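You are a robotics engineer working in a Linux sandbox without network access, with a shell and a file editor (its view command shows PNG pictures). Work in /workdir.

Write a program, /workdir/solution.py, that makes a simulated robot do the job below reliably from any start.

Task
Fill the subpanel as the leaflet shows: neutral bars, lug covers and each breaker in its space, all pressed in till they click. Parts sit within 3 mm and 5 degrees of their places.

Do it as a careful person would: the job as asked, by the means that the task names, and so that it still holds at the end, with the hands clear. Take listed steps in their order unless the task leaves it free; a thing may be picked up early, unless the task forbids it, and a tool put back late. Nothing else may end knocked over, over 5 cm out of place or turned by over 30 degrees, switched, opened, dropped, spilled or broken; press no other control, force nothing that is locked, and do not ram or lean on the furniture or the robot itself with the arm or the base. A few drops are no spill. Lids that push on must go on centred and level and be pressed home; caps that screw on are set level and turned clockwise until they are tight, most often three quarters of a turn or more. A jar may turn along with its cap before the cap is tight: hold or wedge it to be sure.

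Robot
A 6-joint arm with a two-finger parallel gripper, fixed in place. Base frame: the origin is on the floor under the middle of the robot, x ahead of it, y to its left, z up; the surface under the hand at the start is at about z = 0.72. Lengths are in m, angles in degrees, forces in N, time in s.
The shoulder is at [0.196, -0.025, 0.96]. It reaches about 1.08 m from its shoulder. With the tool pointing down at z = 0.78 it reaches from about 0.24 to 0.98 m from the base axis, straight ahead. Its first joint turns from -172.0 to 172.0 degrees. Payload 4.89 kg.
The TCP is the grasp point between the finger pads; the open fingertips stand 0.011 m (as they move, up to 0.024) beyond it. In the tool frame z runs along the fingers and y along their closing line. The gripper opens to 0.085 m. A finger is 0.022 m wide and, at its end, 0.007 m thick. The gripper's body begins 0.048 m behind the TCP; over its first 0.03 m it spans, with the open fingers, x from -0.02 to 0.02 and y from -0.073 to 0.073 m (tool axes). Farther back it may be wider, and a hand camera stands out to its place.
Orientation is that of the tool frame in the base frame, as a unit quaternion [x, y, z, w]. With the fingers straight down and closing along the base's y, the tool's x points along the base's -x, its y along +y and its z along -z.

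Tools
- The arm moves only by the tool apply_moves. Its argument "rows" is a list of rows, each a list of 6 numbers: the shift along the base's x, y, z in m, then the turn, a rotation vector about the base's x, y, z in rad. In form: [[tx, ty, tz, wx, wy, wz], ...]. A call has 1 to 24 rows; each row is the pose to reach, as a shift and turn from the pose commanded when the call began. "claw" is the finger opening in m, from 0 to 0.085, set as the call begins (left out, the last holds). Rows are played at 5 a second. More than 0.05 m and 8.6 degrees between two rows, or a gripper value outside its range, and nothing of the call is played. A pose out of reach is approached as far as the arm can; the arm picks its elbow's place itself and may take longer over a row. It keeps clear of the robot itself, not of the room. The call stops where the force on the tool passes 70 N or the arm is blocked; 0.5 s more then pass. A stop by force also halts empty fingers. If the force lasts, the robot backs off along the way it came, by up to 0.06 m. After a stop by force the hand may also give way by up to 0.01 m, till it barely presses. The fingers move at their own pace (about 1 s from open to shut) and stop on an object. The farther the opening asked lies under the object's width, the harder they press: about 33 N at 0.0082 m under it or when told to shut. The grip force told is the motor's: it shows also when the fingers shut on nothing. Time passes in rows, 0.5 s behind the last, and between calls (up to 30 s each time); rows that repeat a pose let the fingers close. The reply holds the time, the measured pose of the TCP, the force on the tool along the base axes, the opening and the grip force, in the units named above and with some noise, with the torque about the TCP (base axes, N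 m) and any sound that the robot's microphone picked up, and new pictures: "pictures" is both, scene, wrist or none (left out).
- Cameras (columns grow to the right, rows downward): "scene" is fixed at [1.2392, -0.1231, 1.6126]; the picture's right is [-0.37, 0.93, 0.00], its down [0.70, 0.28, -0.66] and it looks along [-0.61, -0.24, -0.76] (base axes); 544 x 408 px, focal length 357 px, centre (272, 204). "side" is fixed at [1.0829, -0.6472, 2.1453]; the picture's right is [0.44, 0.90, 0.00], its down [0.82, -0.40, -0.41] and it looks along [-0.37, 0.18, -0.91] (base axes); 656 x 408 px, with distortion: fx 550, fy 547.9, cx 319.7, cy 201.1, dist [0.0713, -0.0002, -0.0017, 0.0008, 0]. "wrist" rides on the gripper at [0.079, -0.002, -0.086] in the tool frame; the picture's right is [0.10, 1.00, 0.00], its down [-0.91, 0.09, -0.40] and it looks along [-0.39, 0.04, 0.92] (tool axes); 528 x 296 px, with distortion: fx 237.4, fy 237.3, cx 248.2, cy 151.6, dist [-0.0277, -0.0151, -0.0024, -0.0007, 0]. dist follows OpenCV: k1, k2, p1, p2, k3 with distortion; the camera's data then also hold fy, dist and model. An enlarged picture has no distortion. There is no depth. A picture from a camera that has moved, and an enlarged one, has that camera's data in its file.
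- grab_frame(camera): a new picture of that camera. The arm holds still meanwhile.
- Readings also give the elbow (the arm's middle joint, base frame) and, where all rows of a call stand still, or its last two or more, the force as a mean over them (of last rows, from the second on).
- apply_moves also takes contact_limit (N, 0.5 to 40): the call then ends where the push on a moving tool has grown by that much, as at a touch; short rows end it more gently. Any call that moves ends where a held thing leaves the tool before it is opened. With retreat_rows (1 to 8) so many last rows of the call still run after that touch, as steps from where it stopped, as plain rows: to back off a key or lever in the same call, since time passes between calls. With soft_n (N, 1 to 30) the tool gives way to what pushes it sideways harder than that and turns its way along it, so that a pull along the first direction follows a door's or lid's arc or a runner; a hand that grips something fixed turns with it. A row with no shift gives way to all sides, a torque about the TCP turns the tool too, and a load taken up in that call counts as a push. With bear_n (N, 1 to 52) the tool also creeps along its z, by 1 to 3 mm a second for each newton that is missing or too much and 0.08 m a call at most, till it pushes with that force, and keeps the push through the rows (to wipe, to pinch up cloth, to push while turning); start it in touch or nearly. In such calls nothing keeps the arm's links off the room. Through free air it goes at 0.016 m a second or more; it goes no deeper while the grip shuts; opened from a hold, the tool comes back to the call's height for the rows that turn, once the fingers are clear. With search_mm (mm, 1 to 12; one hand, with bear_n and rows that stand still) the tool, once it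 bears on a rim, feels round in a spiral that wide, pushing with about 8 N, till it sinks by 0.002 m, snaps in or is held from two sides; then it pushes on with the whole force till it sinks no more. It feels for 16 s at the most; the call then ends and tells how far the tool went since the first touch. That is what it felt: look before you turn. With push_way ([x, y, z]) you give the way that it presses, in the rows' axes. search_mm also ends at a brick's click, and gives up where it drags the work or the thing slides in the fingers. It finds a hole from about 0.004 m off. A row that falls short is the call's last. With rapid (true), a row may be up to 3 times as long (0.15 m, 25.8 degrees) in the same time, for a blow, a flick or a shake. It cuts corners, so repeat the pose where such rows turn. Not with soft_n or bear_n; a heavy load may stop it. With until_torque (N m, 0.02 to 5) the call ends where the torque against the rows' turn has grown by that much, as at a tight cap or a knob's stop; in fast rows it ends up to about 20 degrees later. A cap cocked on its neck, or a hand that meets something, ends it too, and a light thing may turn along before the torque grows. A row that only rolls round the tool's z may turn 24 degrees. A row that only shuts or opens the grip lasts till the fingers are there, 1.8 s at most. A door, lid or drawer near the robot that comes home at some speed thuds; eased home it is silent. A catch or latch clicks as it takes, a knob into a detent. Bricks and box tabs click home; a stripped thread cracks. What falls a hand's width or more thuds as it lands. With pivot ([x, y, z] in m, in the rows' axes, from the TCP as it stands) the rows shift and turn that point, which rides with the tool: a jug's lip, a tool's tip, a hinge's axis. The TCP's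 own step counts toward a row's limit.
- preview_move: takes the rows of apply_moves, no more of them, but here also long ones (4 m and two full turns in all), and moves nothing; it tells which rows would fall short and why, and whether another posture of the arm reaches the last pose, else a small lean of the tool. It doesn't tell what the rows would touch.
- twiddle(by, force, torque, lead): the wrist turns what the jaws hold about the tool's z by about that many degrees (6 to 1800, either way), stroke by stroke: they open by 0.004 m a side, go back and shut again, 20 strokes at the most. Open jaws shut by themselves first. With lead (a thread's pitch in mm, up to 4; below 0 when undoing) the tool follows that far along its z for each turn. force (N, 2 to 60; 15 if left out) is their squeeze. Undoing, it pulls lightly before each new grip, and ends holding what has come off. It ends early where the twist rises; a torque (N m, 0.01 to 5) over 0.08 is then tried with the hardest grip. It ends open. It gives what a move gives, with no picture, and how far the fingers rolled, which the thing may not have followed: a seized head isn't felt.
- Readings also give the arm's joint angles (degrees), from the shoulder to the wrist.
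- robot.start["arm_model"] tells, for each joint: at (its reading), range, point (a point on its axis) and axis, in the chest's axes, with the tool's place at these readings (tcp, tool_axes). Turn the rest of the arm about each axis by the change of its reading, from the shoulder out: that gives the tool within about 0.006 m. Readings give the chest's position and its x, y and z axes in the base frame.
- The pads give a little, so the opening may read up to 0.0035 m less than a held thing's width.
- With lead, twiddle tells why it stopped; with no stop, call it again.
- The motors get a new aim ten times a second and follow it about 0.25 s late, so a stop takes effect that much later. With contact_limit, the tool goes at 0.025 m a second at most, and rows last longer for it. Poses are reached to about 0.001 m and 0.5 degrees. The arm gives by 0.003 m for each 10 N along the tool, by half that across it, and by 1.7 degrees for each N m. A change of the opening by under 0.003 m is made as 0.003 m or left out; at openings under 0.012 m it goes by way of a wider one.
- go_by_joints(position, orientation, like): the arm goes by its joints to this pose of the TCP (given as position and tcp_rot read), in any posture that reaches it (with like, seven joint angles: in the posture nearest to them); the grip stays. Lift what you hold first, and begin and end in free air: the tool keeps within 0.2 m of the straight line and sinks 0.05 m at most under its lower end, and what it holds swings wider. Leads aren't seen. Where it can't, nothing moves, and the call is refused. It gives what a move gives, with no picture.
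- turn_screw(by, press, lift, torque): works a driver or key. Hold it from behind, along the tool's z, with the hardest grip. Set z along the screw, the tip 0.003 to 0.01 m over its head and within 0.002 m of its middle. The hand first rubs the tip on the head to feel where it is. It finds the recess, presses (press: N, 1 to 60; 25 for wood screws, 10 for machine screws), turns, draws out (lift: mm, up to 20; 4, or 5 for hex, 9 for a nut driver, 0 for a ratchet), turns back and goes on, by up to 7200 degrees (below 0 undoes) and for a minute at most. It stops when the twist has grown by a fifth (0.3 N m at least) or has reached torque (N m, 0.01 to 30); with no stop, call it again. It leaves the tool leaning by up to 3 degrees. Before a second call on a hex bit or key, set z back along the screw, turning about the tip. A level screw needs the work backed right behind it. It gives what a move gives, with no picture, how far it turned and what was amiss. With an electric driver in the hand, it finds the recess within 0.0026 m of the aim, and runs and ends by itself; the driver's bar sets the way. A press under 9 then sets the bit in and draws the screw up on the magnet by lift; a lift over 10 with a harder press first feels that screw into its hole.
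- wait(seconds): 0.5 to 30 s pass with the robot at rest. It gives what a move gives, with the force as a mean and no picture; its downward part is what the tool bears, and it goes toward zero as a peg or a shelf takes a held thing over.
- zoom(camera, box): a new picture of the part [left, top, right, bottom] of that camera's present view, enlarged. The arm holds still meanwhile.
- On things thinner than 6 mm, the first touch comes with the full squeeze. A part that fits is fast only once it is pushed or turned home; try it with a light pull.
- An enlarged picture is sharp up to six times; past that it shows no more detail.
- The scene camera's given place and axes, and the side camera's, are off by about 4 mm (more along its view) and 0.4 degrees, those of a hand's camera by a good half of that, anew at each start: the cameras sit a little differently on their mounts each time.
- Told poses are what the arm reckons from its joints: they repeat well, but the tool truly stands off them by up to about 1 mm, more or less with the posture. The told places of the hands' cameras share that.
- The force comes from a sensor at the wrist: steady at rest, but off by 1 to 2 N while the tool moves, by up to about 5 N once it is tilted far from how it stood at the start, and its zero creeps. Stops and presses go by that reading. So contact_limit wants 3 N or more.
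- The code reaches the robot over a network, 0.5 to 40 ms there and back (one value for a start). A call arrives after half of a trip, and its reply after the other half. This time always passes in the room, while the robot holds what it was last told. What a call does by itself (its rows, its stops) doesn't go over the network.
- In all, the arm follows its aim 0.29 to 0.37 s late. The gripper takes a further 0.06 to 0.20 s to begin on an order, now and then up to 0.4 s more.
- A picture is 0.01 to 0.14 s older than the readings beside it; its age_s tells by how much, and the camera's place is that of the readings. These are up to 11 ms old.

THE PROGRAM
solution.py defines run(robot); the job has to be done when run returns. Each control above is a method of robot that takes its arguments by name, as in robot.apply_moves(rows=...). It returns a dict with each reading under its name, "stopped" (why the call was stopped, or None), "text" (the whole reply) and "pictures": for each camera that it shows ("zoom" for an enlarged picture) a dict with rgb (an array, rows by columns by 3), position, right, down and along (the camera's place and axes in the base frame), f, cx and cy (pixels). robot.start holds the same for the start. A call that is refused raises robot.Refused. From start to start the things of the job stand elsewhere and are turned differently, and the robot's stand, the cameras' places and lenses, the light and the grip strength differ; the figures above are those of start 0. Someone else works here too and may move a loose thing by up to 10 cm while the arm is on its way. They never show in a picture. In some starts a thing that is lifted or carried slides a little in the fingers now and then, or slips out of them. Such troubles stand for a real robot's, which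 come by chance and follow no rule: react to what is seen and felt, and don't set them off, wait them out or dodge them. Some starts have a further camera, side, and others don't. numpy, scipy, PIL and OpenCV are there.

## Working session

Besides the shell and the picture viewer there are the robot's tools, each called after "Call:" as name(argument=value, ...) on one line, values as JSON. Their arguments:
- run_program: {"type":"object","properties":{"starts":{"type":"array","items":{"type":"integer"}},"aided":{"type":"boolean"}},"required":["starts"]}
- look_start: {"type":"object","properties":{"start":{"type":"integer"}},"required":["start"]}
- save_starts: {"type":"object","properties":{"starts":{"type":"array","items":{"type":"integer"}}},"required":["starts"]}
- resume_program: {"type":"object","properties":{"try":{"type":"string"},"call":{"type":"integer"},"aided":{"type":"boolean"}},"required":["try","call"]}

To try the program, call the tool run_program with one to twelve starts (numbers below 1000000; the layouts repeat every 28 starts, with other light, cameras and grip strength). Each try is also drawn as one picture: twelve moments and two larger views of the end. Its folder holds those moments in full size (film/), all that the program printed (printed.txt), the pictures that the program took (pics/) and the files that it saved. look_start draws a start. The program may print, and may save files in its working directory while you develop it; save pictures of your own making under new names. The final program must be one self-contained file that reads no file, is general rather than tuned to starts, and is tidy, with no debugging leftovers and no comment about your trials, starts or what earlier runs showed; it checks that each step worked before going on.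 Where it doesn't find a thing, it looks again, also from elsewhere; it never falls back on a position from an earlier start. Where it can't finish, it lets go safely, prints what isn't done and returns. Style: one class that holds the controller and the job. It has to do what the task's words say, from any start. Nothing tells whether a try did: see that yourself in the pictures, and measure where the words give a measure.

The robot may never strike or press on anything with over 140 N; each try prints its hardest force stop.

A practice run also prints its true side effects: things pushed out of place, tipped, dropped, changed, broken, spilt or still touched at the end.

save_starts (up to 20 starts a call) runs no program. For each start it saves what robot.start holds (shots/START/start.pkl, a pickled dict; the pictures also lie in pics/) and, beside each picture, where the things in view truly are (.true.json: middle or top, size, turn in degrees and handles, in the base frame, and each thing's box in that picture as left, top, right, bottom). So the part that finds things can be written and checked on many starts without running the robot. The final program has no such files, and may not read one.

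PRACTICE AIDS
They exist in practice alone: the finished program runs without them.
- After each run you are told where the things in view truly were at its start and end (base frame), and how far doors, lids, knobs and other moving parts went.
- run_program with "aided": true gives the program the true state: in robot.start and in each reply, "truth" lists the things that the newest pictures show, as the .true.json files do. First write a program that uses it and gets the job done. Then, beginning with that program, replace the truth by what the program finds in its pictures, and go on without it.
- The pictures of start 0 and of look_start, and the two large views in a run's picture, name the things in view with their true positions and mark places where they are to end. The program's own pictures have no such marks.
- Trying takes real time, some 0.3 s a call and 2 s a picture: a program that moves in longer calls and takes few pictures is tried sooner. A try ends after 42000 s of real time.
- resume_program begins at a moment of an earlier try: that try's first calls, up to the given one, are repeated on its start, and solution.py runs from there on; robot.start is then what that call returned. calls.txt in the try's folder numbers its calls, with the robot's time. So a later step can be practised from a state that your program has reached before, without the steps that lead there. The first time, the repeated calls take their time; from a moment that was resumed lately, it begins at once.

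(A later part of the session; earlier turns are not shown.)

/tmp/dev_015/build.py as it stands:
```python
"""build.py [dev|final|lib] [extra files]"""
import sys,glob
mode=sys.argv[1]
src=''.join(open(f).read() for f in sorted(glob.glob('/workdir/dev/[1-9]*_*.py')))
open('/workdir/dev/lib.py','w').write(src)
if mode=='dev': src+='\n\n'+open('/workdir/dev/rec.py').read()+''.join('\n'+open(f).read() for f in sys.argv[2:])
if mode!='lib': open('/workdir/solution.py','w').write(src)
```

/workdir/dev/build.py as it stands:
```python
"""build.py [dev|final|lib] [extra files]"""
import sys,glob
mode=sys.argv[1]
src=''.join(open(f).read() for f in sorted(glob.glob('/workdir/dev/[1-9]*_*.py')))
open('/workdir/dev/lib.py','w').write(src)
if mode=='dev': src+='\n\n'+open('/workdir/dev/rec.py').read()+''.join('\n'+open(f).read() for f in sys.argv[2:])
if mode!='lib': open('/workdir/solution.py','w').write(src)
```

```bash
cd /workdir && cat dev/8_job.py
```

```text
    # ---- reading the leaflet and finding the parts

    def measure_leaflet(self):
        """Fits the pose of the leaflet, over whose upper edge the arm has to reach."""
        sheet, views = self.panel @ LEAFLET, []
        for x in (-0.08, 0.08):
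            self.face(apply(sheet, [x, 0.16, 0]), unit(sheet[:3, 2] + 0.6 * Z + 2 * x * sheet[:3, 0]), 0.33,
                      (self.panel[:3, 1], -self.panel[:3, 1]))
            views += self.pictures("wrist", apply(sheet, corners(SHEET.bounds + [-0.02, 0.02])), MM)
        sheet = refine(SHEET, draw_in(SHEET, sheet, views, [], (8, 4, 2), LEVEL), views, (2, 1.5, 1.5), [], LEVEL)
        if edge_support(SHEET, sheet, views)[0] < 0.3:
            raise RuntimeError("the leaflet does not fit its pictures")
        self.leaflet = sheet

    def read_leaflet(self):
        """Reads which part goes where from the leaflet's drawing of the full panel."""
        sheet, headings = self.leaflet, (self.panel[:3, 1], -self.panel[:3, 1])
        grid = plane_grid(sheet, np.arange(80, 220, 0.25) * MM, np.arange(12, 116, 0.25) * MM)
        for rise, distance in ((1.2, 0.24), (0.6, 0.28), (2.0, 0.2)):
            self.face(grid.mean((0, 1)), unit(sheet[:3, 2] + rise * Z), distance, headings)
            view, = self.pictures("wrist", grid.reshape(-1, 3))
            seats = seats_for(read_spaces(sample(view.log, project(view, grid))))
            if seats:
                self.seats = [Record(shape=self.shape(kind), pose=self.panel @ shift(np.array(place) * self.scale * MM),
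                                     filled=False, clicked=False, tries=0) for kind, place in seats]
                self.grips = {kind: make_grips(self.shape(kind), self.bracket[:3, 3]) for kind in dict(seats)}
                return
        raise RuntimeError("the leaflet could not be read")

    def kinds(self):
        return [self.shape(kind) for kind in self.grips]

    def missing(self, parts=None):
        """The shapes of whose size there are more empty seats than known parts."""
        def count(things, shape):
            return sum(np.allclose(thing.shape.bounds, shape.bounds) for thing in things)

        parts, empty = self.parts if parts is None else parts, [seat for seat in self.seats if not seat.filled]
        return [shape for shape in self.kinds() if count(parts, shape) < count(empty, shape)]

    def forget(self, part):
        self.parts = [other for other in self.parts if other is not part]

    def place_of(self, thing):
        """The middle of a thing in the panel's frame."""
        return apply(inverse(self.panel) @ thing.pose, thing.shape.centre)

    def look_from(self, slopes, middle, half, distance, grain=None):
        """Pictures of a box from several sides, with the edges of the panel and its parts marked as known."""
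        views = [view for slope in slopes for view in self.look_over(np.array(middle), half, slope, distance, grain)]
        fixed = [Record(shape=self.shape("panel"), pose=self.panel)] + [seat for seat in self.seats if seat.filled]
        for view, thing in itertools.product(views, fixed):
            strike_edges(view.fresh, view, thing, self.furniture()[1:])
        return views

    def check_part(self, part, views):
        """Measures a part anew in pictures, or forgets it if they do not show it."""
        views = views_of(views, apply(part.pose, part.shape.centre))
        if views:
            found = settle(alike(part.shape, self.kinds()), part.pose, views, self.palette, self.bodies(part))
            vars(part).update(vars(found))
            if not found.sure:
                self.forget(part)

    def inspect(self, part):
        """Looks at a part closely from three sides."""
        axes = (inverse(self.panel) @ part.pose)[:3, :3]
        along = unit(axes[:2, 2 if abs(axes[2, 2]) < 0.7 else 0])
        across = along[::-1] * [-1, 1] * np.sign(along[0])
        half = length(part.shape.bounds[:, 1] - part.shape.centre) + 5 * MM
        self.check_part(part, self.look_from((0.6 * along, 0.45 * across, -0.6 * along), self.place_of(part),
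                                             (half, half, 0), 0.21))

    def take_stock(self, views, region, barred):
        """Brings what is known of the loose parts in a region of the table up to date."""
        for part in self.parts:
            if part is not self.held and inside(self.place_of(part)[None, :2], np.array([region]))[0]:
                self.check_part(part, views)
        if shapes := self.missing([part for part in self.parts if part.plain]):
            bodies = self.bodies()
            rough = guesses(shapes, views, self.palette, self.panel, region, self.things(), bodies, barred)
            found = find_parts(rough, shapes, views, self.palette, bodies)
            wanted = [shape.kind for shape in self.missing([part for part in self.parts + found if part.plain])]
            found = [part for part in found if part.plain or part.shape.kind in wanted]
            self.parts = self.parts + found
            for part in found:
                if not part.plain or part.pose[2, 2] < 0.999 or part.pose[2, 3] > self.panel[2, 3] + 5 * MM:
                    self.inspect(part)

    def survey(self, barred):
        """Looks for the parts all over the table."""
        self.parts = []
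        for side in (1, -1):
            slopes = (0, 0), (-0.35 * side, 0.15), (0.15 * side, 0.4)
            views = [view for y in (-0.07, 0.19)
                     for view in self.look_from(slopes, (side * 0.4, y, 0.01), (0.2, 0.15, 0), 0.38, 0.7 * MM)]
            xs = side * np.arange(0.25, 0.41, 0.02)
            grounds = dict(board=plane_grid(self.panel, xs, np.arange(-0.14, 0.15, 0.02)),
                           table=plane_grid(self.panel, 1.3 * xs, np.arange(0.2, 0.33, 0.02), -0.01))
            self.palette = make_palette(self.grey, **{name: median_tint(views, grid.reshape(-1, 3), self.bodies())
                                                      for name, grid in grounds.items()})
            self.take_stock(views, (sorted((side * 0.2, side * 0.59)), (-0.21, 0.33)), barred)
        if self.missing():
            views = [view for x in (-0.11, 0.11) for view in self.look_from(
                ((-0.3, -0.1), (0.3, -0.1)), (x, -0.165, 0.01), (0.15, 0.06, 0), 0.28, 0.7 * MM)]
            self.take_stock(views, ((-0.24, 0.24), (-0.21, -0.12)), barred)

    def search(self, place, half):
        """Looks anew at what lies round a place in the panel's frame."""
        views = self.look_from(((-0.35, 0), (0, 0.3), (0.35, 0), (0, -0.15)), (*place[:2], 0.01), (half, half, 0),
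                               0.2 + half, 0.7 * MM)
        region = np.clip(place[:2, None] + np.array([-1, 1]) * (half - 0.02), TABLE[:, :1], TABLE[:, 1:])
        self.take_stock(views, region, [])

    def search_everywhere(self):
        self.survey([(self.panel, self.shape("panel").bounds[None])])
        for x, y in itertools.product((-0.12, 0.12, 0.34, -0.34, 0.5, -0.5), (-0.07, 0.1)):
            if self.missing():
                self.search(np.array([x, y]), 0.16)

    # ---- planning

    def way_out(self, tool, shape, pose, holding=True):
        """Poses from a grip on a part up along the pads, till hand and load are clear of all parts."""
        way, heights = unit(Z - tool[2, 1] * tool[:3, 1]), apply(pose, corners(shape.bounds))[:, 2]
        lowest = min(apply(tool, all_corners(self.hand(0.04)))[:, 2].min(), heights.min() if holding else np.inf)
        rise = max(self.panel[2, 3] + CRUISE, heights.max() + 12 * MM) - lowest
        return shift(np.outer(np.linspace(0, rise / way[2], 9), way)) @ tool

    def opening_at(self, take, pose, solids, margin):
        """The opening with which the hand gets at a part at that pose and away from it, or None."""
        shape = take.part.shape
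        way, own = self.way_out(pose @ take.hold, shape, pose), make_solids([(pose, shape.boxes)])
        if (box_gaps(way[:1], self.hand(take.width), solids, margin).min() < margin
                or self.arm_room(way[::2], solids).min() < min(margin, MM)):
            return None
        lifted = box_gaps(way @ inverse(take.hold), shape.boxes, solids, 0)
        if lifted[1:].min() < lifted[0] - 1.5 * MM:
            return None
        for opening in np.minimum(take.width + np.array([20, 12, 6]) * MM, OPEN):
            if (box_gaps(way, self.hand(opening, take.width), solids, margin).min() >= margin
                    and box_gaps(way[1:], self.hand(opening), own, MM).min() >= min(margin, MM)):
                return opening
        return None

    def reaching_costs(self, tools, solids):
        """What it costs to reach for a part so: more each time that it has failed."""
        misses = sum((angle_between(tools, miss) < 10) & (length(motion(miss, tools)[:, :3]) < 0.02)
                     for miss in self.misses)
        return self.arm_costs(tools, solids) + np.where(misses < 3, 2 * misses ** 2, np.inf)

    def takes(self, part, pose, costs, solids, margin, most=np.inf):
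        """The ways to take a part that lies at a pose, the cheapest first and one of each family."""
        grips, done = self.grips[part.shape.kind], set()
        tools = pose @ grips.holds
        costs = costs + np.where(abs(tools[:, 2, 1]) < 0.72, lean_cost(-tools[:, 2, 2], 80), np.inf)
        usable = np.flatnonzero(costs < most)
        if len(usable):
            costs[usable] += self.reaching_costs(tools[usable], solids)
        for index in np.argsort(costs)[:np.sum(costs < most)]:
            if grips.families[index] not in done:
                take = Record(part=part, hold=grips.holds[index], width=grips.widths[index], resting=grips.resting[index])
                take.opening = self.opening_at(take, pose, solids, margin)
                if take.opening:
                    done.add(grips.families[index])
                    yield take

    def easiest(self, take, goals, solids, margin, most=np.inf, prices=0):
        """Those of the goals at which the part can be put down when held so, the easiest first."""
        costs = self.arm_costs(goals @ take.hold, solids)
        return (goals[index] for index in np.argsort(costs + prices)
                if costs[index] < most and self.opening_at(take, goals[index], solids, margin))

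    def table_goals(self, part, up, shunned=None):
        """Poses for a part on the bare table with that way up, and their prices.

        A spot is cheap if it is roomy, near the part, and far from the table's edges and from the shunned place.
        """
        cell, floor = 5 * MM, -BOARD_THICKNESS * self.scale * MM
        xs, ys = (np.arange(low + 0.025, high - 0.025, cell) for low, high in TABLE)
        free = height_map(self.bodies(part), self.panel, xs, ys) < floor + MM
        room = cv2.distanceTransform(np.pad(np.uint8(free), 1), cv2.DIST_L2, 5)[1:-1, 1:-1].ravel() * cell
        points, goals, prices = plane_grid(self.panel, xs, ys, floor).reshape(-1, 3), [], []
        costs = np.where(room > 0.04, 3 * length(points - part.pose[:3, 3]) - 40 * np.minimum(room, 0.08), np.inf)
        inland = np.minimum.outer(*(abs(axis[:, None] - ends).min(1) for axis, ends in zip((ys, xs), TABLE[::-1])))
        costs += 30 * np.maximum(0.15 - inland.ravel(), 0)
        if shunned is not None:
            costs += 50 * np.maximum(0.3 - length(points - apply(self.panel, shunned)), 0)
        while len(goals) < 10 and np.isfinite(costs).any():
            goals.append(resting_poses(part.shape, up, points[costs.argmin()]))
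            prices.append(np.full(len(goals[-1]), costs.min()))
            costs[length(points - points[costs.argmin()]) < 0.06] = np.inf
        return np.concatenate(goals), np.concatenate(prices)

    def seating_costs(self, seat, solids):
        """For each grip, what it costs to put a part into a seat with it."""
        grips = self.grips[seat.shape.kind]
        costs, usable = grips.seating.copy(), np.isfinite(grips.seating)
        costs[usable] += np.min([self.arm_costs(goal @ grips.holds[usable], solids) for goal in seat_poses(seat)], 0)
        return costs

    def can_carry(self, take, goal):
        shape = take.part.shape
        start, end = (self.way_out(pose @ take.hold, shape, pose)[-1] for pose in (take.part.pose, goal))
        load = [(np.eye(4), self.hand(take.width)), (inverse(take.hold), shape.boxes)]
        return self.route(start, end, load, self.no_go(take.part)) is not None

    def to_seat(self, part, seat, margin):
        """A move that takes a part straight into its seat, or None."""
        solids = make_solids(self.bodies(part))
        for take in self.takes(part, part.pose, self.seating_costs(seat, solids), solids, margin):
            for room in (5 * MM, 0.8 * MM):
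                for goal in self.easiest(take, seat_poses(seat), solids, room):
                    if self.can_carry(take, goal):
                        return lambda: self.pick(take) and self.insert(goal, seat)
        return None

    def seat_for(self, part):
        return min((seat for seat in self.seats if seat.shape is part.shape), key=lambda seat: seat.filled)

    def leads_on(self, part, pose):
        """Whether a part could go on toward its seat from another pose."""
        before, part.pose = part.pose, pose
        try:
            return self.onward(part, self.seat_for(part), 2.5 * MM, None) is not None
        finally:
            part.pose = before

    def to_table(self, part, turns, margin, shunned):
        """A move that sets a part down where it needs that many more turns and can be taken for them, or None."""
        grips, needed, solids = self.grips[part.shape.kind], turns_needed(part.shape.kind), make_solids(self.bodies(part))
        gain = shunned is not None or turns < turns_left(part)
        sequels = self.seating_costs(self.seat_for(part), solids), grips.resting[:, needed < turns].min(1, initial=np.inf)
        ups = np.flatnonzero(needed == turns)
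        for take in self.takes(part, part.pose, grips.resting[:, ups].min(1), solids, margin):
            up = ups[take.resting[ups].argmin()]
            goals, prices = self.table_goals(part, up, shunned)
            goals = list(itertools.islice(self.easiest(take, goals, solids, 1.5 * MM, 3, prices), 40))
            for sequel in sequels:
                most = 6 + np.min(sequel + lean_cost(-grips.holds[:, :3, 2] @ UPS[up], 80),
                                  where=grips.floors[:, up] > 2.5 * MM, initial=np.inf)
                good = (goal for goal in goals if next(self.takes(part, goal, sequel, solids, 2.5 * MM, most), None))
                for goal in itertools.islice(good, 4):
                    if self.can_carry(take, goal) and (gain or self.leads_on(part, goal)):
                        return lambda: self.pick(take) and self.set_down(goal)
        return None

    def touches(self, part, opening, solids):
        """Costs, tool poses and openings with a fingertip on a part's top, well inside its edges; the cheapest first."""
        shape, up = part.shape, UPS[way_up(part.pose)]
        tops, (holds, costs) = shape.skin[shape.normals @ up > 0.9], fingertip_holds(opening)
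        tops = tops[tops @ up > np.max(tops @ up) - 2 * MM]
        for aside in UPS[UPS @ up == 0]:
            tops = tops[inside(tops + 3.5 * MM * aside - 2.5 * MM * up, shape.boxes) | (shape.kind not in POLES)]
        tops = apply(part.pose, tops)
        tools = (shift(tops)[:, None] @ holds).reshape(-1, 4, 4)
        costs = np.add.outer(150 * length(tops - tops.mean(0)), costs).ravel() + self.reaching_costs(tools, solids)
        order, hand = np.argsort(costs)[:np.isfinite(costs).sum()], self.hand(opening)
        for some in np.array_split(order, 1 + len(order) // 200):
            clear = box_gaps(shift(2 * MM * Z) @ tools[some], hand, make_solids([(part.pose, shape.boxes)]), MM) > 0
            for index in some[clear & (box_gaps(tools[some], hand, solids, 3 * MM) >= 3 * MM)]:
                yield costs[index], tools[index], opening

    def to_open_ground(self, part):
        """A move that drags a low part by a fingertip to where it can be gripped, or None."""
        shape, up, solids = part.shape, UPS[way_up(part.pose)], make_solids(self.bodies(part))
        resting = self.grips[shape.kind].resting.min(1)

        def can_grip(pose):
            return any(self.takes(part, pose, resting, solids, 2.5 * MM, resting.min() + 16))

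        if np.ptp(corners(shape.bounds) @ up) > 0.055 or can_grip(part.pose):
            return None
        touches = sorted((touch for opening in (OPEN, 0)
                          for touch in itertools.islice(self.touches(part, opening, solids), 40)), key=lambda touch: touch[0])
        for distance, heading in itertools.product((0.04, 0.07, 0.11, 0.16), range(0, 360, 15)):
            way = distance * turn(Z, heading) @ X
            steps = shift(np.outer(np.linspace(0, 1, 9), way))
            gaps, end = box_gaps(shift(2 * MM * Z) @ steps @ part.pose, shape.boxes, solids, 0), steps[-1] @ part.pose
            place = apply(inverse(self.panel) @ end, shape.centre)
            if gaps.min() > gaps[0] - MM and inside(place[None, :2], TABLE[None] + [0.055, -0.055])[0] and can_grip(end):
                for _, touch, opening in touches:
                    sinking = shift(np.outer(np.linspace(0, -0.012, 9), Z)) @ steps @ touch
                    path = np.concatenate([steps @ touch, self.way_out(touch, shape, part.pose, holding=False)])
                    if (np.isfinite(self.arm_costs(np.concatenate([path, sinking]), solids)).all()
                            and box_gaps(path, self.hand(opening), solids, 3 * MM).min() >= 3 * MM):
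                        return lambda: self.drag(part, touch, opening, way)
        return None

    def onward(self, part, seat, margin, shunned):
        """A move that takes a part into the seat or nearer to upright, or None."""
        move = self.to_seat(part, seat, margin) if part.shape is seat.shape else None
        for turns in range(turns_left(part)):
            move = move or self.to_table(part, turns, margin, shunned)
        return move

    def best_move(self, parts, seat, shunned=None):
        """The best move with one of the parts: onward, or else to a better place; or None."""
        choices = list(itertools.product((2.5 * MM, MM), parts))
        moves = itertools.chain(
            (self.onward(part, seat, margin, shunned) for margin, part in choices),
            (self.to_table(part, turns_left(part), margin, shunned) for margin, part in choices),
            map(self.to_open_ground, parts),
            (self.to_table(part, turns, margin, shunned) for margin, part in choices
             for turns in range(turns_left(part) + 1, 3)))
        return next(filter(None, moves), None)

    def obstacle(self, part, seat):
        """The neighbour that keeps a part from being moved, or None."""
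        parts = self.parts
        try:
            for other in sorted(parts, key=lambda other: length(self.place_of(other) - self.place_of(part)))[1:7]:
                self.forget(other)
                if self.best_move([part], seat):
                    return other
            return None
        finally:
            self.parts = parts

    def next_move(self, seat):
        """The move to make for a seat: with a part that has fallen into the panel, one that fits, or its obstacle."""
        def effort(part):
            return turns_left(part) + length(self.place_of(part) - self.place_of(seat))

        strays = [part for part in self.parts
                  if inside(self.place_of(part)[None, :2], self.shape("panel").bounds[None, :2])[0]]
        fitting = sorted((part for part in self.parts if part.shape is seat.shape), key=effort)
        for self.least_gap in (8 * MM, MM):
            move = self.best_move(strays, seat, np.zeros(3)) or self.best_move(fitting, seat)
            for part in fitting:
                if not move and (other := self.obstacle(part, seat)):
                    move = self.best_move([other], seat, self.place_of(part))
            if move:
                return move
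        return None
```

```bash
cd /workdir && cat dev/9_job.py
```

```text
    # ---- handling the parts

    def holding_at(self, pose):
        """The tool's pose at which the held part has that pose."""
        return pose @ inverse(self.held.grip)

    def look_again(self, part):
        place = self.place_of(part)
        self.inspect(part)
        if all(other is not part for other in self.parts):
            self.astray = place

    def approach(self, part, tool, opening):
        """Brings the hand over a part and tells whether that still lies where it was seen."""
        self.misses.append(tool)
        self.set_claw(opening)
        self.travel(self.way_out(tool, part.shape, part.pose, holding=False)[-1])
        before = part.pose
        views = self.pictures("wrist", apply(before, corners(part.shape.bounds + [-0.015, 0.015])))
        found = refit(part.shape, before, views, self.palette, self.bodies(part), FLAT * [4 * MM, 4 * MM, 0.1])
        same = found.support > 0.45 and (found.paint > 0.25 or turns_left(part) > 0)
        if same and apart(part.shape, found.pose, before) < 4 * MM:
            part.pose = found.pose
        elif not part.looked_twice:
            self.misses.pop()
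            self.look_again(part)
            part.looked_twice = apart(part.shape, before, part.pose) < 2 * MM
            return False
        part.looked_twice, self.astray = False, self.place_of(part)
        return True

    def drag(self, part, touch, opening, way):
        """Sets a fingertip on a part and draws it along."""
        hold = inverse(part.pose) @ touch
        if self.approach(part, touch, opening):
            if not self.slide(shift(-15 * MM * Z) @ part.pose @ hold, 4 * MM, contact_limit=5):
                raise RuntimeError("the fingertip did not meet the part")
            self.slide(shift(way) @ self.aim, max(length(way) / 20, 3 * MM), bear_n=9, push_way=[0, 0, -1])
            self.lift_clear()
            self.forget(part)
            self.astray += way @ self.panel[:3, :3]

    def pick(self, take):
        """Takes a part as planned; tells whether it was still in its place."""
        part = take.part
        if not self.approach(part, part.pose @ take.hold, take.opening):
            return False
        tool = part.pose @ take.hold
        if self.slide(tool, contact_limit=7) and length(motion(self.tool, tool)[:3]) > 3 * MM:
            raise RuntimeError("the fingers met something on their way to the part")
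        self.set_claw(0)
        if abs(self.reading["width"] - take.width) > 3 * MM:
            self.set_claw(take.opening)
            raise RuntimeError("the fingers did not close on the part")
        self.held, self.astray, part.grip, part.width = part, None, inverse(take.hold), take.width
        self.slide(self.way_out(tool, part.shape, part.pose)[-1], 0.01)
        self.measure_grip()
        self.misses.pop()
        return True

    def measure_grip(self):
        """Measures how the held part sits between the pads."""
        part, tool = self.held, self.tool
        pose = tool @ part.grip
        freedom = np.kron(np.eye(2), tool[:3, :3])[:, [0, 2, 4, 1, 5]] * [0.7 * MM, 2 * MM, 0.025, 0.7 * MM, 0.01]
        views = self.pictures("wrist", apply(pose, corners(part.shape.bounds + [-0.01, 0.01])))
        found = refit(part.shape, pose, views, self.palette, self.bodies(), freedom)
        if found.support < 0.4 or abs(self.reading["width"] - part.width) > 3 * MM:
            raise RuntimeError("the part does not sit in the fingers as it should")
        part.grip = inverse(tool) @ found.pose

    def carry(self, goal, stops=()):
        """Brings the held part over a goal."""
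        self.travel(self.way_out(self.holding_at(goal), self.held.shape, goal)[-1], stops)
        self.measure_grip()

    def lane_to(self, goal):
        """Tool poses that lead the held part toward a seat along the open middle of the panel."""
        (here, _, _), (x, y, _) = apply(inverse(self.panel), [self.tool[:3, 3], goal[:3, 3]])
        fixed = [(self.panel, self.shape("panel"))] + [(seat.pose, seat.shape) for seat in self.seats if seat.filled]
        rise = max(pose[2, 3] + shape.bounds[2, 1] for pose, shape in fixed) + ROOMY - goal[2, 3]
        ways = np.array([(np.clip(here, -0.28, 0.28) - x, -y, rise), (0, -y, rise)])
        return shift(ways @ self.panel[:3, :3].T) @ self.holding_at(goal)

    def opening_for(self, goal):
        """The opening with which the held part can be let go just over a goal."""
        take, solids = Record(part=self.held, hold=inverse(self.held.grip), width=self.held.width), make_solids(self.bodies())
        for margin in (3 * MM, MM, -0.5 * MM):
            if opening := self.opening_at(take, shift(2.5 * MM * Z) @ goal, solids, margin):
                return opening
        raise RuntimeError("held so, the part cannot be put there")

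    def let_go(self, opening):
        part = self.held
        part.pose, self.held = self.tool @ part.grip, None
        self.set_claw(opening)
        self.slide(self.way_out(self.tool, part.shape, part.pose, holding=False)[-1], 0.01)

    def set_down(self, goal):
        """Puts the held part on the table."""
        part = self.held
        self.carry(goal)
        opening, tool = self.opening_for(goal), self.holding_at(goal)
        if self.obstructed(shift(8 * MM * Z) @ tool):
            self.astray = apply(inverse(self.panel), goal[:3, 3])
            raise RuntimeError("something lies where the part was to be set down")
        self.slide(shift(-6 * MM * Z) @ tool, MM, contact_limit=4)
        self.let_go(opening)
        part.pose = goal

    def put_away(self):
        """Lowers a part, however it is held, onto a free spot of the table."""
        part, solids, hand = self.held, make_solids(self.bodies()), self.hand(OPEN, 0)
        part.pose = self.tool @ part.grip
        goals, prices = self.table_goals(part, (UPS @ part.grip[2, :3]).argmin(), self.astray)
        tools = np.concatenate([self.holding_at(goals), goals @ frame(goals[0, :3, :3].T @ DOWN)])
        floor = self.panel[2, 3] - BOARD_THICKNESS * self.scale * MM
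        tools[:, 2, 3] += floor + 3 * MM - apply(tools, all_corners(hand))[..., 2].min(1)
        costs = np.r_[prices, prices + 20] + self.arm_costs(tools, solids)
        costs[box_gaps(tools, hand, solids) < 2 * MM] = np.inf
        for tool in tools[np.argsort(costs)[:min(np.isfinite(costs).sum(), 60):3]]:
            above = shift(0.15 * Z) @ tool
            if self.route(self.tool, above, self.load(), self.no_go()) is not None:
                self.travel(above)
                self.obstructed(tool)
                self.slide(self.tool)
                self.let_go(self.reading["width"] + 25 * MM)
                return self.look_again(part)
        raise RuntimeError("there is no room to put the part down")

    def sight_seat(self, goal):
        """A goal in the panel, corrected by a picture of the panel around it."""
        shape, held = self.shape("panel"), (self.tool @ self.held.grip, self.held.shape.bounds[None] + [-2 * MM, 2 * MM])
        views = self.pictures("wrist", apply(goal, corners([(-0.09, 0.09), (-0.09, 0.09), (0, 0)])), 0.45 * MM)
        others = [held] + [(thing.pose, thing.shape.boxes + [-MM, MM]) for thing in self.things()]
        seen = refine(shape, self.panel, views, (2, 1.5, 1, 1, 0.7, 0.7), others, LEVEL) @ inverse(self.panel) @ goal
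        return seen if apart(self.held.shape, seen, goal) < 2.5 * MM else goal

    @contextlib.contextmanager
    def jolt_allowed(self):
        """A stop is no failure if it comes from the jolt with which a part clicks home."""
        try:
            yield
        except RuntimeError:
            if not self.caught:
                raise

    def press(self, home, most, unloaded):
        """Pushes down ever harder toward the tool's pose home, then eases off.

        Tells whether a click was heard, or the push reached its most with the tool at home.
        """
        start, firm = self.tool, False
        while not (self.caught or firm) and length(motion(self.aim, self.tool)[:3]) < 0.045:
            left = motion(self.tool, home)
            if left[2] > 3 * MM or length(left[:2]) > 3.5 * MM:
                break
            step = np.r_[0.15 * MM * (self.force - unloaded)[:2], -2 * MM, 0.7 * motion(self.tool, start)[3:]]
            with self.jolt_allowed():
                self.command([step] * 3)
            firm = (self.force - unloaded)[2] > most
        with self.jolt_allowed():
            self.slide(self.tool)
        return self.caught or (firm and self.tool[2, 3] < home[2, 3] + 2 * MM)

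    def insert(self, goal, seat):
        """Lowers the held part into its seat, feeling round if it meets the rim, and presses it in.

        A bar or a cover would slide in the fingers under the full push: it may have to be pressed again.
        """
        part, breaker = self.held, seat.shape.kind in POLES
        entry = ENTRIES["breaker" if breaker else seat.shape.kind] * seat.shape.size
        gate, aside = shift((entry + 4 * MM) * Z), shift(3 * MM * breaker * self.panel[:3, 0])
        self.carry(aside @ goal, self.lane_to(aside @ goal))
        self.opening_for(goal)
        self.slide(self.way_out(self.holding_at(aside @ goal), part.shape, goal)[-1])
        self.astray = self.place_of(seat)
        if self.obstructed(self.holding_at(gate @ aside @ goal)):
            raise RuntimeError("something lies over the seat")
        goal, self.caught = self.sight_seat(goal), False
        for offset in np.array([(0, 0), (0, 0), (0.8, 0), (0, 1), (0, -1), (-0.8, 0)]) * MM:
            self.measure_grip()
            opening, home = self.opening_for(goal), self.holding_at(goal @ shift([*offset, 0]))
            self.slide(gate @ home)
            unloaded = self.force
            self.slide(shift(-2 * MM * Z) @ home, 1.5 * MM, contact_limit=5)
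            if self.tool[2, 3] - home[2, 3] < entry - 2 * MM:
                if self.press(home, 58 if breaker else 27, unloaded) or not breaker:
                    break
            self.slide(shift((entry + 4 * MM + home[2, 3] - self.tool[2, 3]) * Z) @ self.tool)
        else:
            raise RuntimeError("the part does not go into its seat")
        seat.filled, seat.clicked, self.astray = True, self.caught or breaker, None
        self.forget(part)
        self.let_go(opening)

    def press_home(self, seat):
        """Presses a part that sits in its seat: a breaker held by its head, the others with the shut fingertips."""
        shape, solids = seat.shape, make_solids(self.bodies(seat))
        if shape.kind in POLES:
            width, costs = np.ptp(shape.boxes[1, 1]), 0
            holds = frame(turn(Z, [0, 180]) @ DOWN, (shape.boxes[1, 2, 0] + MM + fingertip(width)) * Z)
            opening, beyond = width + 8 * MM, 0
        else:
            holds, costs = fingertip_holds(0)
            holds, opening, beyond = shift(shape.bounds[2, 1] * Z) @ holds, 0, 3 * MM
        tools = seat.pose @ holds
        blocked = box_gaps(tools, self.hand(opening), solids) < 0.5 * MM
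        home = tools[np.argmin(3 * costs + self.arm_costs(tools, solids) + 100 * blocked)]
        above = self.way_out(home, shape, seat.pose, holding=False)[-1]
        self.set_claw(opening)
        self.travel(above)
        unloaded, self.caught = self.force, False
        self.slide(shift(-beyond * Z) @ home, 3 * MM, contact_limit=5)
        if opening:
            self.set_claw(0)
        seat.filled = seat.clicked = self.press(home, 56, unloaded)
        if not seat.filled:
            self.astray = self.place_of(seat)
        if opening:
            self.set_claw(opening)
        self.slide(above)

    def check_seats(self):
        """Looks whether each part sits in its place; one that does not seem to has to be pressed again."""
        views = [view for x in (-0.09, 0.09) for slope in ((-0.3, -0.15), (0.3, 0.1))
                 for view in self.look_over(np.array([x, 0, 0.06]), (0.11, 0.12, 0), slope, 0.27, 0.6 * MM)]
        for seat in self.seats:
            if seat.filled:
                near = views_of(views, apply(seat.pose, seat.shape.centre))
                pose = refine(seat.shape, seat.pose, near, (3, 2, 1.5, 1, 1), self.bodies(seat), LEVEL)
                found = sighting(seat.shape, pose, near, self.palette, self.bodies(seat))
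                seat.clicked &= found.sure and apart(seat.shape, pose, seat.pose) < 3 * MM

    # ---- the whole job

    def lift_clear(self):
        """Lifts the hand over all parts: straight up, or else slanting toward the panel."""
        for slant in (0, 0, 0.03, 0.08):
            tool = self.tool
            lowest = min(apply(tool @ pose, all_corners(boxes))[:, 2].min() for pose, boxes in self.load())
            height = lowest - self.panel[2, 3]
            rise = max(CRUISE + 0.025 - height, 0.015 * (height < 0.2)) * Z
            with contextlib.suppress(RuntimeError):
                self.slide(shift(rise + slant * unit(motion(tool, self.panel)[:3] * [1, 1, 0])) @ tool, 0.01)
                return

    def attempt(self, step, *arguments):
        """Takes a step and tells whether it worked. If not, lifts the hand and notes if it has lost its part."""
        try:
            step(*arguments)
            return True
        except (RuntimeError, self.robot.Refused) as error:
            print(f"Trying again: {error}")
        place = apply(inverse(self.panel), self.tool[:3, 3])
        self.lift_clear()
        if self.held and self.reading["width"] < 5 * MM:
            self.forget(self.held)
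            self.held, self.astray = None, place
        return False

    def advance(self, seat):
        """Takes the next step toward filling a seat."""
        if self.held:
            self.put_away()
        elif self.astray is not None:
            place, self.astray = self.astray, None
            self.search(place, 0.16)
            if self.missing():
                self.search_everywhere()
        elif seat.filled:
            self.press_home(seat)
        elif move := self.next_move(seat):
            move()
        else:
            seat.tries += MOST_TRIES // 3
            self.search_everywhere()

    def fill_seats(self):
        """Works on the seats in the leaflet's order."""
        for seat in self.seats:
            seat.tries = 0
        while seat := next((seat for seat in self.seats if not seat.clicked and seat.tries < MOST_TRIES), None):
            seat.tries += 1
            self.attempt(self.advance, seat)

    def withdraw(self):
        """Lets go of what is still held and takes the hand away from the work."""
        if self.held:
            self.put_away()
        self.face(self.panel[:3, 3], Z, 0.38)

    def work(self):
        """Does the job; gives a list of what is not done."""
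        if not self.sight_panel():
            return ["everything: the panel was not found"]
        for step in (self.measure_panel, self.measure_leaflet, self.read_leaflet, self.search_everywhere):
            if not any(self.attempt(step) for _ in range(3)):
                return [f"everything: {step.__name__.replace('_', ' ')} failed"]
        for _ in range(3):
            self.fill_seats()
            if self.attempt(self.check_seats) and all(seat.clicked for seat in self.seats):
                break
        clear = any(self.attempt(self.withdraw) for _ in range(3))
        return [f"part {number} of the leaflet ({seat.shape.kind}) is not pressed into its place"
                for number, seat in enumerate(self.seats, 1) if not seat.clicked] + ["the hand is not clear"] * (not clear)


def run(robot):
    for item in Job(robot).work():
        print(f"Not done: {item}")
```

```bash
cd /workdir && python3 dev/build.py dev dev/x_full.py && (time (echo 23 2 5 9 | xargs -n1 -P2 python3 tools/mock.py 2>&1 | tail -30))
```

```text
23 16/16 4s c330 ba^4@-31,14L15w17>^3@45,23L75 ba^3@46,23L75w11>SL15 ba^1@27,11L30w17+6>^0@48,17L60 ba^0@49,17L75w11>SL15 co^2@-44,-2L15w25>SL15 co^0@38,17L15w22>^0@45,22L15 co^0@46,23L60w25>SL30....... bl^0@-43,4L24w72+13g14>^2@-50,4L45 bl^2@-50,4w41g18>S wh^2@-36,-10L15w23g17>^2@-50,7L15. re^0@34,15L45w72+13>^2@46,23L45. bl^2@-31,-10L15w23>^2@-50,7L15..
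2 16/16 11s c327 ba^4@-28,7L15w18>^0@47,25L75 ba^0@47,24L60w12>SL30 ba^1@29,10L15w18+12>^0@40,25L75 ba^0@41,26L30w12>^2@47,24L60 ba^2@47,24L15w12>SL15 co^2@-42,7L15w27>SL15 co^2@40,16L15w27>SL15... wh^2@-26,-11w44g17>S... bl^2@38,-11w44g18>S re^2@-32,-11L14w25>^2@-51,19L15 DRAGwh85@-45,-14 by [-8 70] off30L20g13 wh^0@-45,-7L30w41g13>^0@-37,28L30 wh^0@-37,24L45w76+9>^2@47,24L45 wh^2@47,24w44g16>S...
5 16/16 8s c320 . ba^4@-28,9w17>^4@-40,21 ba^4@-40,20L30w17>^0@-50,5L60 ba^0@-50,6L30w11>^2@-50,5L60. co^2@-37,7L15w26+12>SL15 co^2@43,12L17w26>SL15... wh^0@35,18L36w72+6>^0@45,20L30 wh^0@46,23L30w72+13>^2@46,23L60..... DRAGwh85@-41,-15 by [4 70] off24L11g12 wh^0@-41,-8L15w42g19>^2@-50,18L75....
9 16/16 9s c362 ba^2@-28,9w11g19>S ba^1@34,10L30w17+6>^0@46,23L60 ba^0@46,24L30w11>^2@40,24L60 ba^2@40,24L15w11>SL15 co^2@-36,5L15w25>SL15 co^3@27,19L15w25>^3@48,24L15 co^3@47,24L60w25>SL30.. re^2@-31,-10w41g16>S.... bl^0@-42,9L45w72+13>^2@-50,18L45. DRAGwh85@-43,-13 by [4 40] off30L20g15 wh^0@-43,-9L11w39g13>^0@-43,22L15 wh^0@-46,23L45w72+13>^2@-50,18L45. re^0@44,12L63w72+6>^2@46,23L45. bl^0@24,-4w39+6>^0@44,20 bl^0@46,23L45w72+13>^2@46,23L45. gr^0@27,3L45w72+13>^2@46,23L45.
real	0m39.668s
user	1m8.588s
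sys	0m1.634s
```

```bash
cd /workdir && cat dev/3_vision.py
```

```text
# ---------------------------------------------------------------- pictures

def make_view(picture, camera=None):
    """A picture without distortion, with its camera's pose and the maps that the fitting uses."""
    rgb = np.asarray(picture["rgb"], np.float32)
    axes = np.array([picture["right"], picture["down"], picture["along"]]).T
    return Record(rgb=rgb, log=np.log(cv2.GaussianBlur(rgb, (0, 0), 0.7) + 25),
                  pose=frame(spin(spin_of(axes)), picture["position"]), camera=camera, f=picture["f"],
                  centre=np.array([picture["cx"], picture["cy"]]) - 0.5,
                  extent=np.array(rgb.shape[1::-1]), blinds=[], maps={}, fresh=np.ones(rgb.shape[:2], np.float32))


def project(view, points):
    local = (points - view.pose[:3, 3]) @ view.pose[:3, :3]
    return view.centre + view.f * local[..., :2] / np.maximum(local[..., 2:], 0.01)


def in_picture(view, pixels, border=3):
    return ((pixels > border) & (pixels < view.extent - 1 - border)).all(-1)


def pixels_per_metre(view, point):
    return view.f / max((point - view.pose[:3, 3]) @ view.pose[:3, 2], 0.05)


def sample(image, pixels):
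    grid = np.asarray(pixels, np.float32).reshape(-1, pixels.shape[-2], 2)
    values = cv2.remap(image, grid, None, cv2.INTER_LINEAR, borderMode=cv2.BORDER_REPLICATE)
    return values.reshape(pixels.shape[:-1] + image.shape[2:])


def plane_grid(pose, xs, ys, height=0.0):
    """The points of a grid on a plane of the pose, by rows of y."""
    x, y = np.meshgrid(xs, ys)
    return apply(pose, np.stack([x, y, np.full_like(x, height)], -1))


def in_sight(view, points, others=(), border=3):
    """Which points lie in the picture, with neither the hand nor another body in front of them."""
    seen, eye = in_picture(view, project(view, points), border), view.pose[:3, 3]
    if not seen.any():
        return seen
    middle = points[seen].mean(0)
    reach, ray = length(points[seen] - middle).max(), eye - middle
    for pose, boxes in itertools.chain(view.blinds, others):
        offsets = apply(pose, boxes.mean(2)) - middle
        along = np.clip(offsets @ ray / (ray @ ray), 0, 1)
        near = length(offsets - along[:, None] * ray) < reach + length(np.diff(boxes)[..., 0]) / 2
        if near.any():
            back = inverse(pose)
            seen[seen] = ~hidden(apply(back, points[seen]), apply(back, eye), boxes[near])
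    return seen


def seen_edges(view, shape, pose, others=()):
    eye = apply(inverse(pose), view.pose[:3, 3])
    seen = in_sight(view, apply(pose, shape.edges), others)
    seen &= abs(np.sum(unit(eye - shape.edges) * shape.ways, 1)) < 0.96
    seen[seen] = ~hidden(shape.edges[seen], eye, shape.boxes, 0.15 * MM)
    return np.flatnonzero(seen)


def seen_skin(view, shape, pose, others=()):
    eye = apply(inverse(pose), view.pose[:3, 3])
    seen = np.sum(unit(eye - shape.skin) * shape.normals, 1) > 0.25
    seen[seen] = in_sight(view, apply(pose, shape.skin[seen]), others)
    seen[seen] = ~hidden(shape.skin[seen], eye, shape.boxes, 0.15 * MM)
    return np.flatnonzero(seen)


def edge_pixels(view, shape, pose, chosen):
    """The chosen edge points in the base frame and in the picture, and the edges' normals there."""
    points = apply(pose, shape.edges[chosen])
    pixels = project(view, points)
    along = unit(project(view, points + MM * shape.ways[chosen] @ pose[:3, :3].T) - pixels)
    return points, pixels, along[:, ::-1] * [1, -1]


def nearest_edges(view, pixels, normals, reach):
    """How far along each normal the likeliest edge lies, in pixels, and how clear it is (0 to 1)."""
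    steps = np.arange(-reach - 1.5, reach + 1.6, 0.5)
    line = pixels[:, None] + steps[:, None] * normals[:, None]
    aside = (normals[:, ::-1] * [1.5, -1.5])[:, None]
    profile = (sample(view.log, line - aside) + sample(view.log, line) + sample(view.log, line + aside)) / 3
    slope = length(profile[:, 2:] - profile[:, :-2])
    before, at, after, steps = slope[:, :-2], slope[:, 1:-1], slope[:, 2:], steps[2:-2]
    merit = ((at >= before) & (at > after)) * np.sqrt(np.minimum(at, 0.2)) * np.exp(-(steps / reach) ** 2)
    best = np.arange(len(pixels)), merit.argmax(1)
    bend = np.minimum(before[best] - 2 * at[best] + after[best], -1e-6)
    offsets = steps[best[1]] + np.clip(0.25 * (before[best] - after[best]) / bend, -0.5, 0.5)
    return offsets, (merit[best] > 0) * np.clip((at[best] - 0.02) / 0.08, 0, 1)


def strike_edges(mask, view, thing, others):
    """Clears a mask of the picture along the edges of a thing."""
    chosen = seen_edges(view, thing.shape, thing.pose, others)
    points, stretch = thing.shape.edges[chosen], 0.6 * thing.shape.step * thing.shape.ways[chosen]
    strokes = project(view, apply(thing.pose, np.stack([points - stretch, points + stretch], 1)))
    width = 3 + 1.5 * MM * min(pixels_per_metre(view, thing.pose[:3, 3]), view.f / 0.15)
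    cv2.polylines(mask, list(np.rint(strokes).astype(np.int32)), False, 0, int(width))


def edge_field(image):
    """The edges of a picture as vectors at twice their normals' angle; a clear edge has length 1."""
    sharp = image - cv2.GaussianBlur(image, (0, 0), 3)
    gx, gy = (cv2.Sobel(sharp, cv2.CV_32F, *order) / 8 for order in ((1, 0), (0, 1)))
    xx, yy, xy = (cv2.transform(product, np.ones((1, 3))) for product in (gx * gx, gy * gy, gx * gy))
    power = xx + yy
    return np.dstack([xx - yy, 2 * xy]) / (cv2.dilate(power, np.ones((5, 5))) + 0.03 ** 2)[..., None]


def doubled(normals):
    return np.stack([normals[..., 0] ** 2 - normals[..., 1] ** 2, 2 * normals[..., 0] * normals[..., 1]], -1)


def splat(spots, values, half, blur):
    """A square stencil that holds the values at the spots, which are given in cells from its middle."""
    bins = [np.arange(-half, half + 2) - 0.5] * 2
    stencil = np.histogram2d(spots[:, 1], spots[:, 0], bins, weights=values)[0]
    return cv2.GaussianBlur(stencil.astype(np.float32), (0, 0), blur)


def find_panel(view, shape, near, reach):
    """The best match of the panel's shades and edges around a point of the board: merit and pose."""
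    cell, half = 4 * MM, 70
    xs, ys = (np.arange(-reach - half * cell, reach + half * cell, cell) + at for at in near[:2])
    middle, eye = near + PAN_TOP * shape.size * Z, view.pose[:3, 3]
    height, level = near[2], middle[2]
    pixels = project(view, plane_grid(np.eye(4), xs, ys, level))
    flat = sample(cv2.GaussianBlur(view.log, (0, 0), 0.35 * cell * pixels_per_metre(view, middle)), pixels)
    grey, field = flat[..., 2].copy(), edge_field(flat) * in_picture(view, pixels)[..., None]
    usable = in_picture(view, pixels[half:-half, half:-half], 20)
    shades = np.select([shape.paints == "white", shape.paints == "steel"], [1.0, 0.6], 0.0)
    best = (-1.0, None)
    for yaws in (np.arange(0, 360, 3.0), np.arange(-3, 3.1, 0.5)):
        if best[1] is not None:
            middle, yaws = best[1][:3, 3], yaws + np.degrees(spin_of(best[1][:3, :3])[2])
        ray = eye - middle

        def cast(points):
            return (points[:, :2] - np.outer(points[:, 2], ray[:2] / ray[2])) / cell

        for rotation in turn(Z, yaws):
            pose, far = frame(rotation, (height - level) * Z), ray @ rotation
            facing = np.maximum(shape.normals @ unit(far), 0) * ~hidden(shape.skin, far, shape.boxes)
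            weight, shade = (splat(cast(apply(pose, shape.skin)), w, half, 1.2) for w in (facing, facing * shades))
            match = cv2.matchTemplate(grey, shade / np.maximum(weight, 1e-6), cv2.TM_CCOEFF_NORMED,
                                      mask=(weight > 0.04).astype(np.float32))
            seen = ~hidden(shape.edges, far, shape.boxes)
            ways = -doubled(unit(cast(shape.ways[seen] @ rotation.T))) / seen.sum()
            lines = np.dstack([splat(cast(apply(pose, shape.edges[seen])), w, half, 0.8) for w in ways.T])
            match = np.clip(np.nan_to_num(match), 0, 1) * cv2.matchTemplate(field, lines, cv2.TM_CCORR) * usable
            row, column = np.unravel_index(match.argmax(), match.shape)
            if match[row, column] > best[0]:
                best = match[row, column], frame(rotation, [xs[column + half], ys[row + half], height])
    return best


# ---------------------------------------------------------------- fitting

EDGE_DOUBT = 1.5 * MM


def blurred_field(view, blur):
    """The edge field, smoothed by about so many pixels."""
    level = int(np.clip(round(np.log2(blur)), 0, 4))
    if ("field", level) not in view.maps:
        if "field" not in view.maps:
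            view.maps["field"] = edge_field(view.log)
        sigma = 2.0 ** level
        view.maps["field", level] = cv2.GaussianBlur(view.maps["field"], (0, 0), sigma) * np.float32(1.4 * sigma)
    return view.maps["field", level]


def climb(merit, pose, pivot, spread, rounds, count=160):
    """Searches the poses around one for the highest merit, by drawing ever closer round the best."""
    random = np.random.default_rng(0)
    mean, cover = np.zeros(6), np.diag(np.square(spread) + 1e-12) if np.ndim(spread) == 1 else spread
    best = mean
    for _ in range(rounds):
        steps = mean + random.standard_normal((count, 6)) @ np.linalg.cholesky(cover).T
        steps[:2] = best, mean
        elite = steps[np.argsort(-merit(nudged(pose, steps, pivot)))[:count // 10]]
        cover = 0.25 * cover + 0.75 * (elite - mean).T @ (elite - mean) / len(elite)
        best, mean = elite[0], elite.mean(0)
    return nudged(pose, best, pivot)


def edge_merit(shape, pose, views, blur, others=(), most=120):
    """A function that rates stacks of poses near this one by how well their edges show."""
    terms = []
    for view in views:
        chosen = seen_edges(view, shape, pose, others)
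        if len(chosen) > 5:
            stride = 1 + len(chosen) // most
            points, _, normals = edge_pixels(view, shape, pose, chosen[::stride])
            field = blurred_field(view, blur * pixels_per_metre(view, points.mean(0)))
            terms.append((view, field, shape.edges[chosen[::stride]], doubled(normals), stride))
    total = max(1, sum(len(term[2]) * term[4] for term in terms))

    def merit(poses):
        rating = np.zeros(len(poses))
        for view, field, points, ways, weight in terms:
            match = np.sum(sample(field, project(view, apply(poses, points))) * ways, -1)
            rating += weight * np.minimum(match, 1).sum(-1)
        return rating / total
    return merit


def edge_equations(view, shape, pose, reach, others=()):
    """For each edge point in sight: where it is, which way and how far it should move, and a weight."""
    chosen = seen_edges(view, shape, pose, others)
    if len(chosen) < 3:
        return np.zeros((0, 3)), np.zeros((0, 3)), np.zeros(0), np.zeros(0)
    points, pixels, normals = edge_pixels(view, shape, pose, chosen)
    density = view.f / ((points - view.pose[:3, 3]) @ view.pose[:3, 2])
    span = max(2, round(reach * np.median(density)))
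    offsets, clarity = nearest_edges(view, pixels, normals, span)
    ways = np.column_stack([normals, -np.sum(normals * (pixels - view.centre), 1) / view.f]) @ view.pose[:3, :3].T
    weights = clarity / (1 + (offsets / (0.3 * span)) ** 2) / (1 + (1.5 / MM / density) ** 2)
    return points, ways, offsets / density, weights


def refine(shape, pose, views, reaches, others=(), freedom=np.eye(6), expected=None):
    """Draws a pose onto the edges in the pictures; freedom's columns are the motions allowed.

    With an expected pose, their lengths tell how far from it the thing is likely to be.
    """
    middle = shift(shape.centre)
    for reach in reaches:
        pivot = apply(pose, shape.centre)
        points, ways, gaps, weights = map(np.concatenate, zip(*(
            edge_equations(view, shape, pose, reach * MM, others) for view in views)))
        rows = np.hstack([ways, np.cross(points - pivot, ways)]) @ freedom
        normal = rows.T * weights @ rows + freedom.T @ np.diag([0.3] * 3 + [0.3 * 0.02 ** 2] * 3) @ freedom
        right = rows.T @ (weights * gaps)
        if expected is not None:
            normal += EDGE_DOUBT ** 2 * np.eye(len(right))
            right += EDGE_DOUBT ** 2 * np.linalg.pinv(freedom) @ motion(pose @ middle, expected @ middle)
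        pose = nudged(pose, freedom @ np.linalg.solve(normal, right), pivot)
    return pose


def edge_support(shape, pose, views, others=()):
    """The share of the edges in sight that the pictures show in their place, and their number.

    Where a picture's edges are known to belong to something else, they count neither way.
    """
    found = []
    for view in views:
        chosen = seen_edges(view, shape, pose, others)
        if len(chosen) >= 3:
            points, pixels, normals = edge_pixels(view, shape, pose, chosen)
            slack = np.hypot(0.8, 0.6 * MM * pixels_per_metre(view, points.mean(0)))
            offsets, clarity = nearest_edges(view, pixels, normals, max(2, round(1.5 * slack)))
            field = sample(blurred_field(view, 1), pixels + offsets[:, None] * normals)
            aligned = np.sum(unit(field) * doubled(normals), 1) > 0.7
            shown = aligned * np.minimum(2 * clarity, 1) * np.exp(-(offsets / slack) ** 4)
            found.append(shown[sample(view.fresh, pixels) > 0.5])
    found = np.concatenate(found) if found else np.zeros(0)
    return found.sum() / max(len(found), 1), len(found)


def adjust(pose, scale, views, reaches, mount, height=None):
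    """Fits the panel's pose and scale, and the camera's error on its mount, to pictures of the panel.

    height is the panel's height where that is known by touch.
    """
    doubt = np.array([0.02, 0.02, 0.02 if height is None else 1e-6, 0.1, 0.05] + [0.0015] * 3 + [0.0025] * 3)
    for reach in reaches:
        shape, normal, right = make_shape("panel", scale), np.diag((2 * MM / doubt) ** 2), np.zeros(11)
        right[2] = 0 if height is None else normal[2, 2] * (height - pose[2, 3])
        right[5:] = -normal[5:, 5:] @ np.r_[mount[:3, 3], spin_of(mount[:3, :3])]
        for view in views:
            points, ways, gaps, weights = edge_equations(view, shape, pose, reach * MM)
            arms, axes = points - pose[:3, 3], view.pose[:3, :3]
            rows = np.column_stack([ways, np.cross(arms, ways)[:, 2], np.sum(arms * ways, 1),
                                    -ways @ axes, -np.cross(points - view.pose[:3, 3], ways) @ axes])
            normal, right = normal + rows.T * weights @ rows, right + rows.T @ (weights * gaps)
        step = np.linalg.solve(normal, right)
        pose, scale = nudged(pose, np.r_[step[:3], 0, 0, step[3]], pose[:3, 3]), scale * (1 + step[4])
        change = frame(spin(step[8:]), step[5:8])
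        mount = mount @ change
        for view in views:
            view.pose = view.pose @ change
    return pose, scale, mount
```

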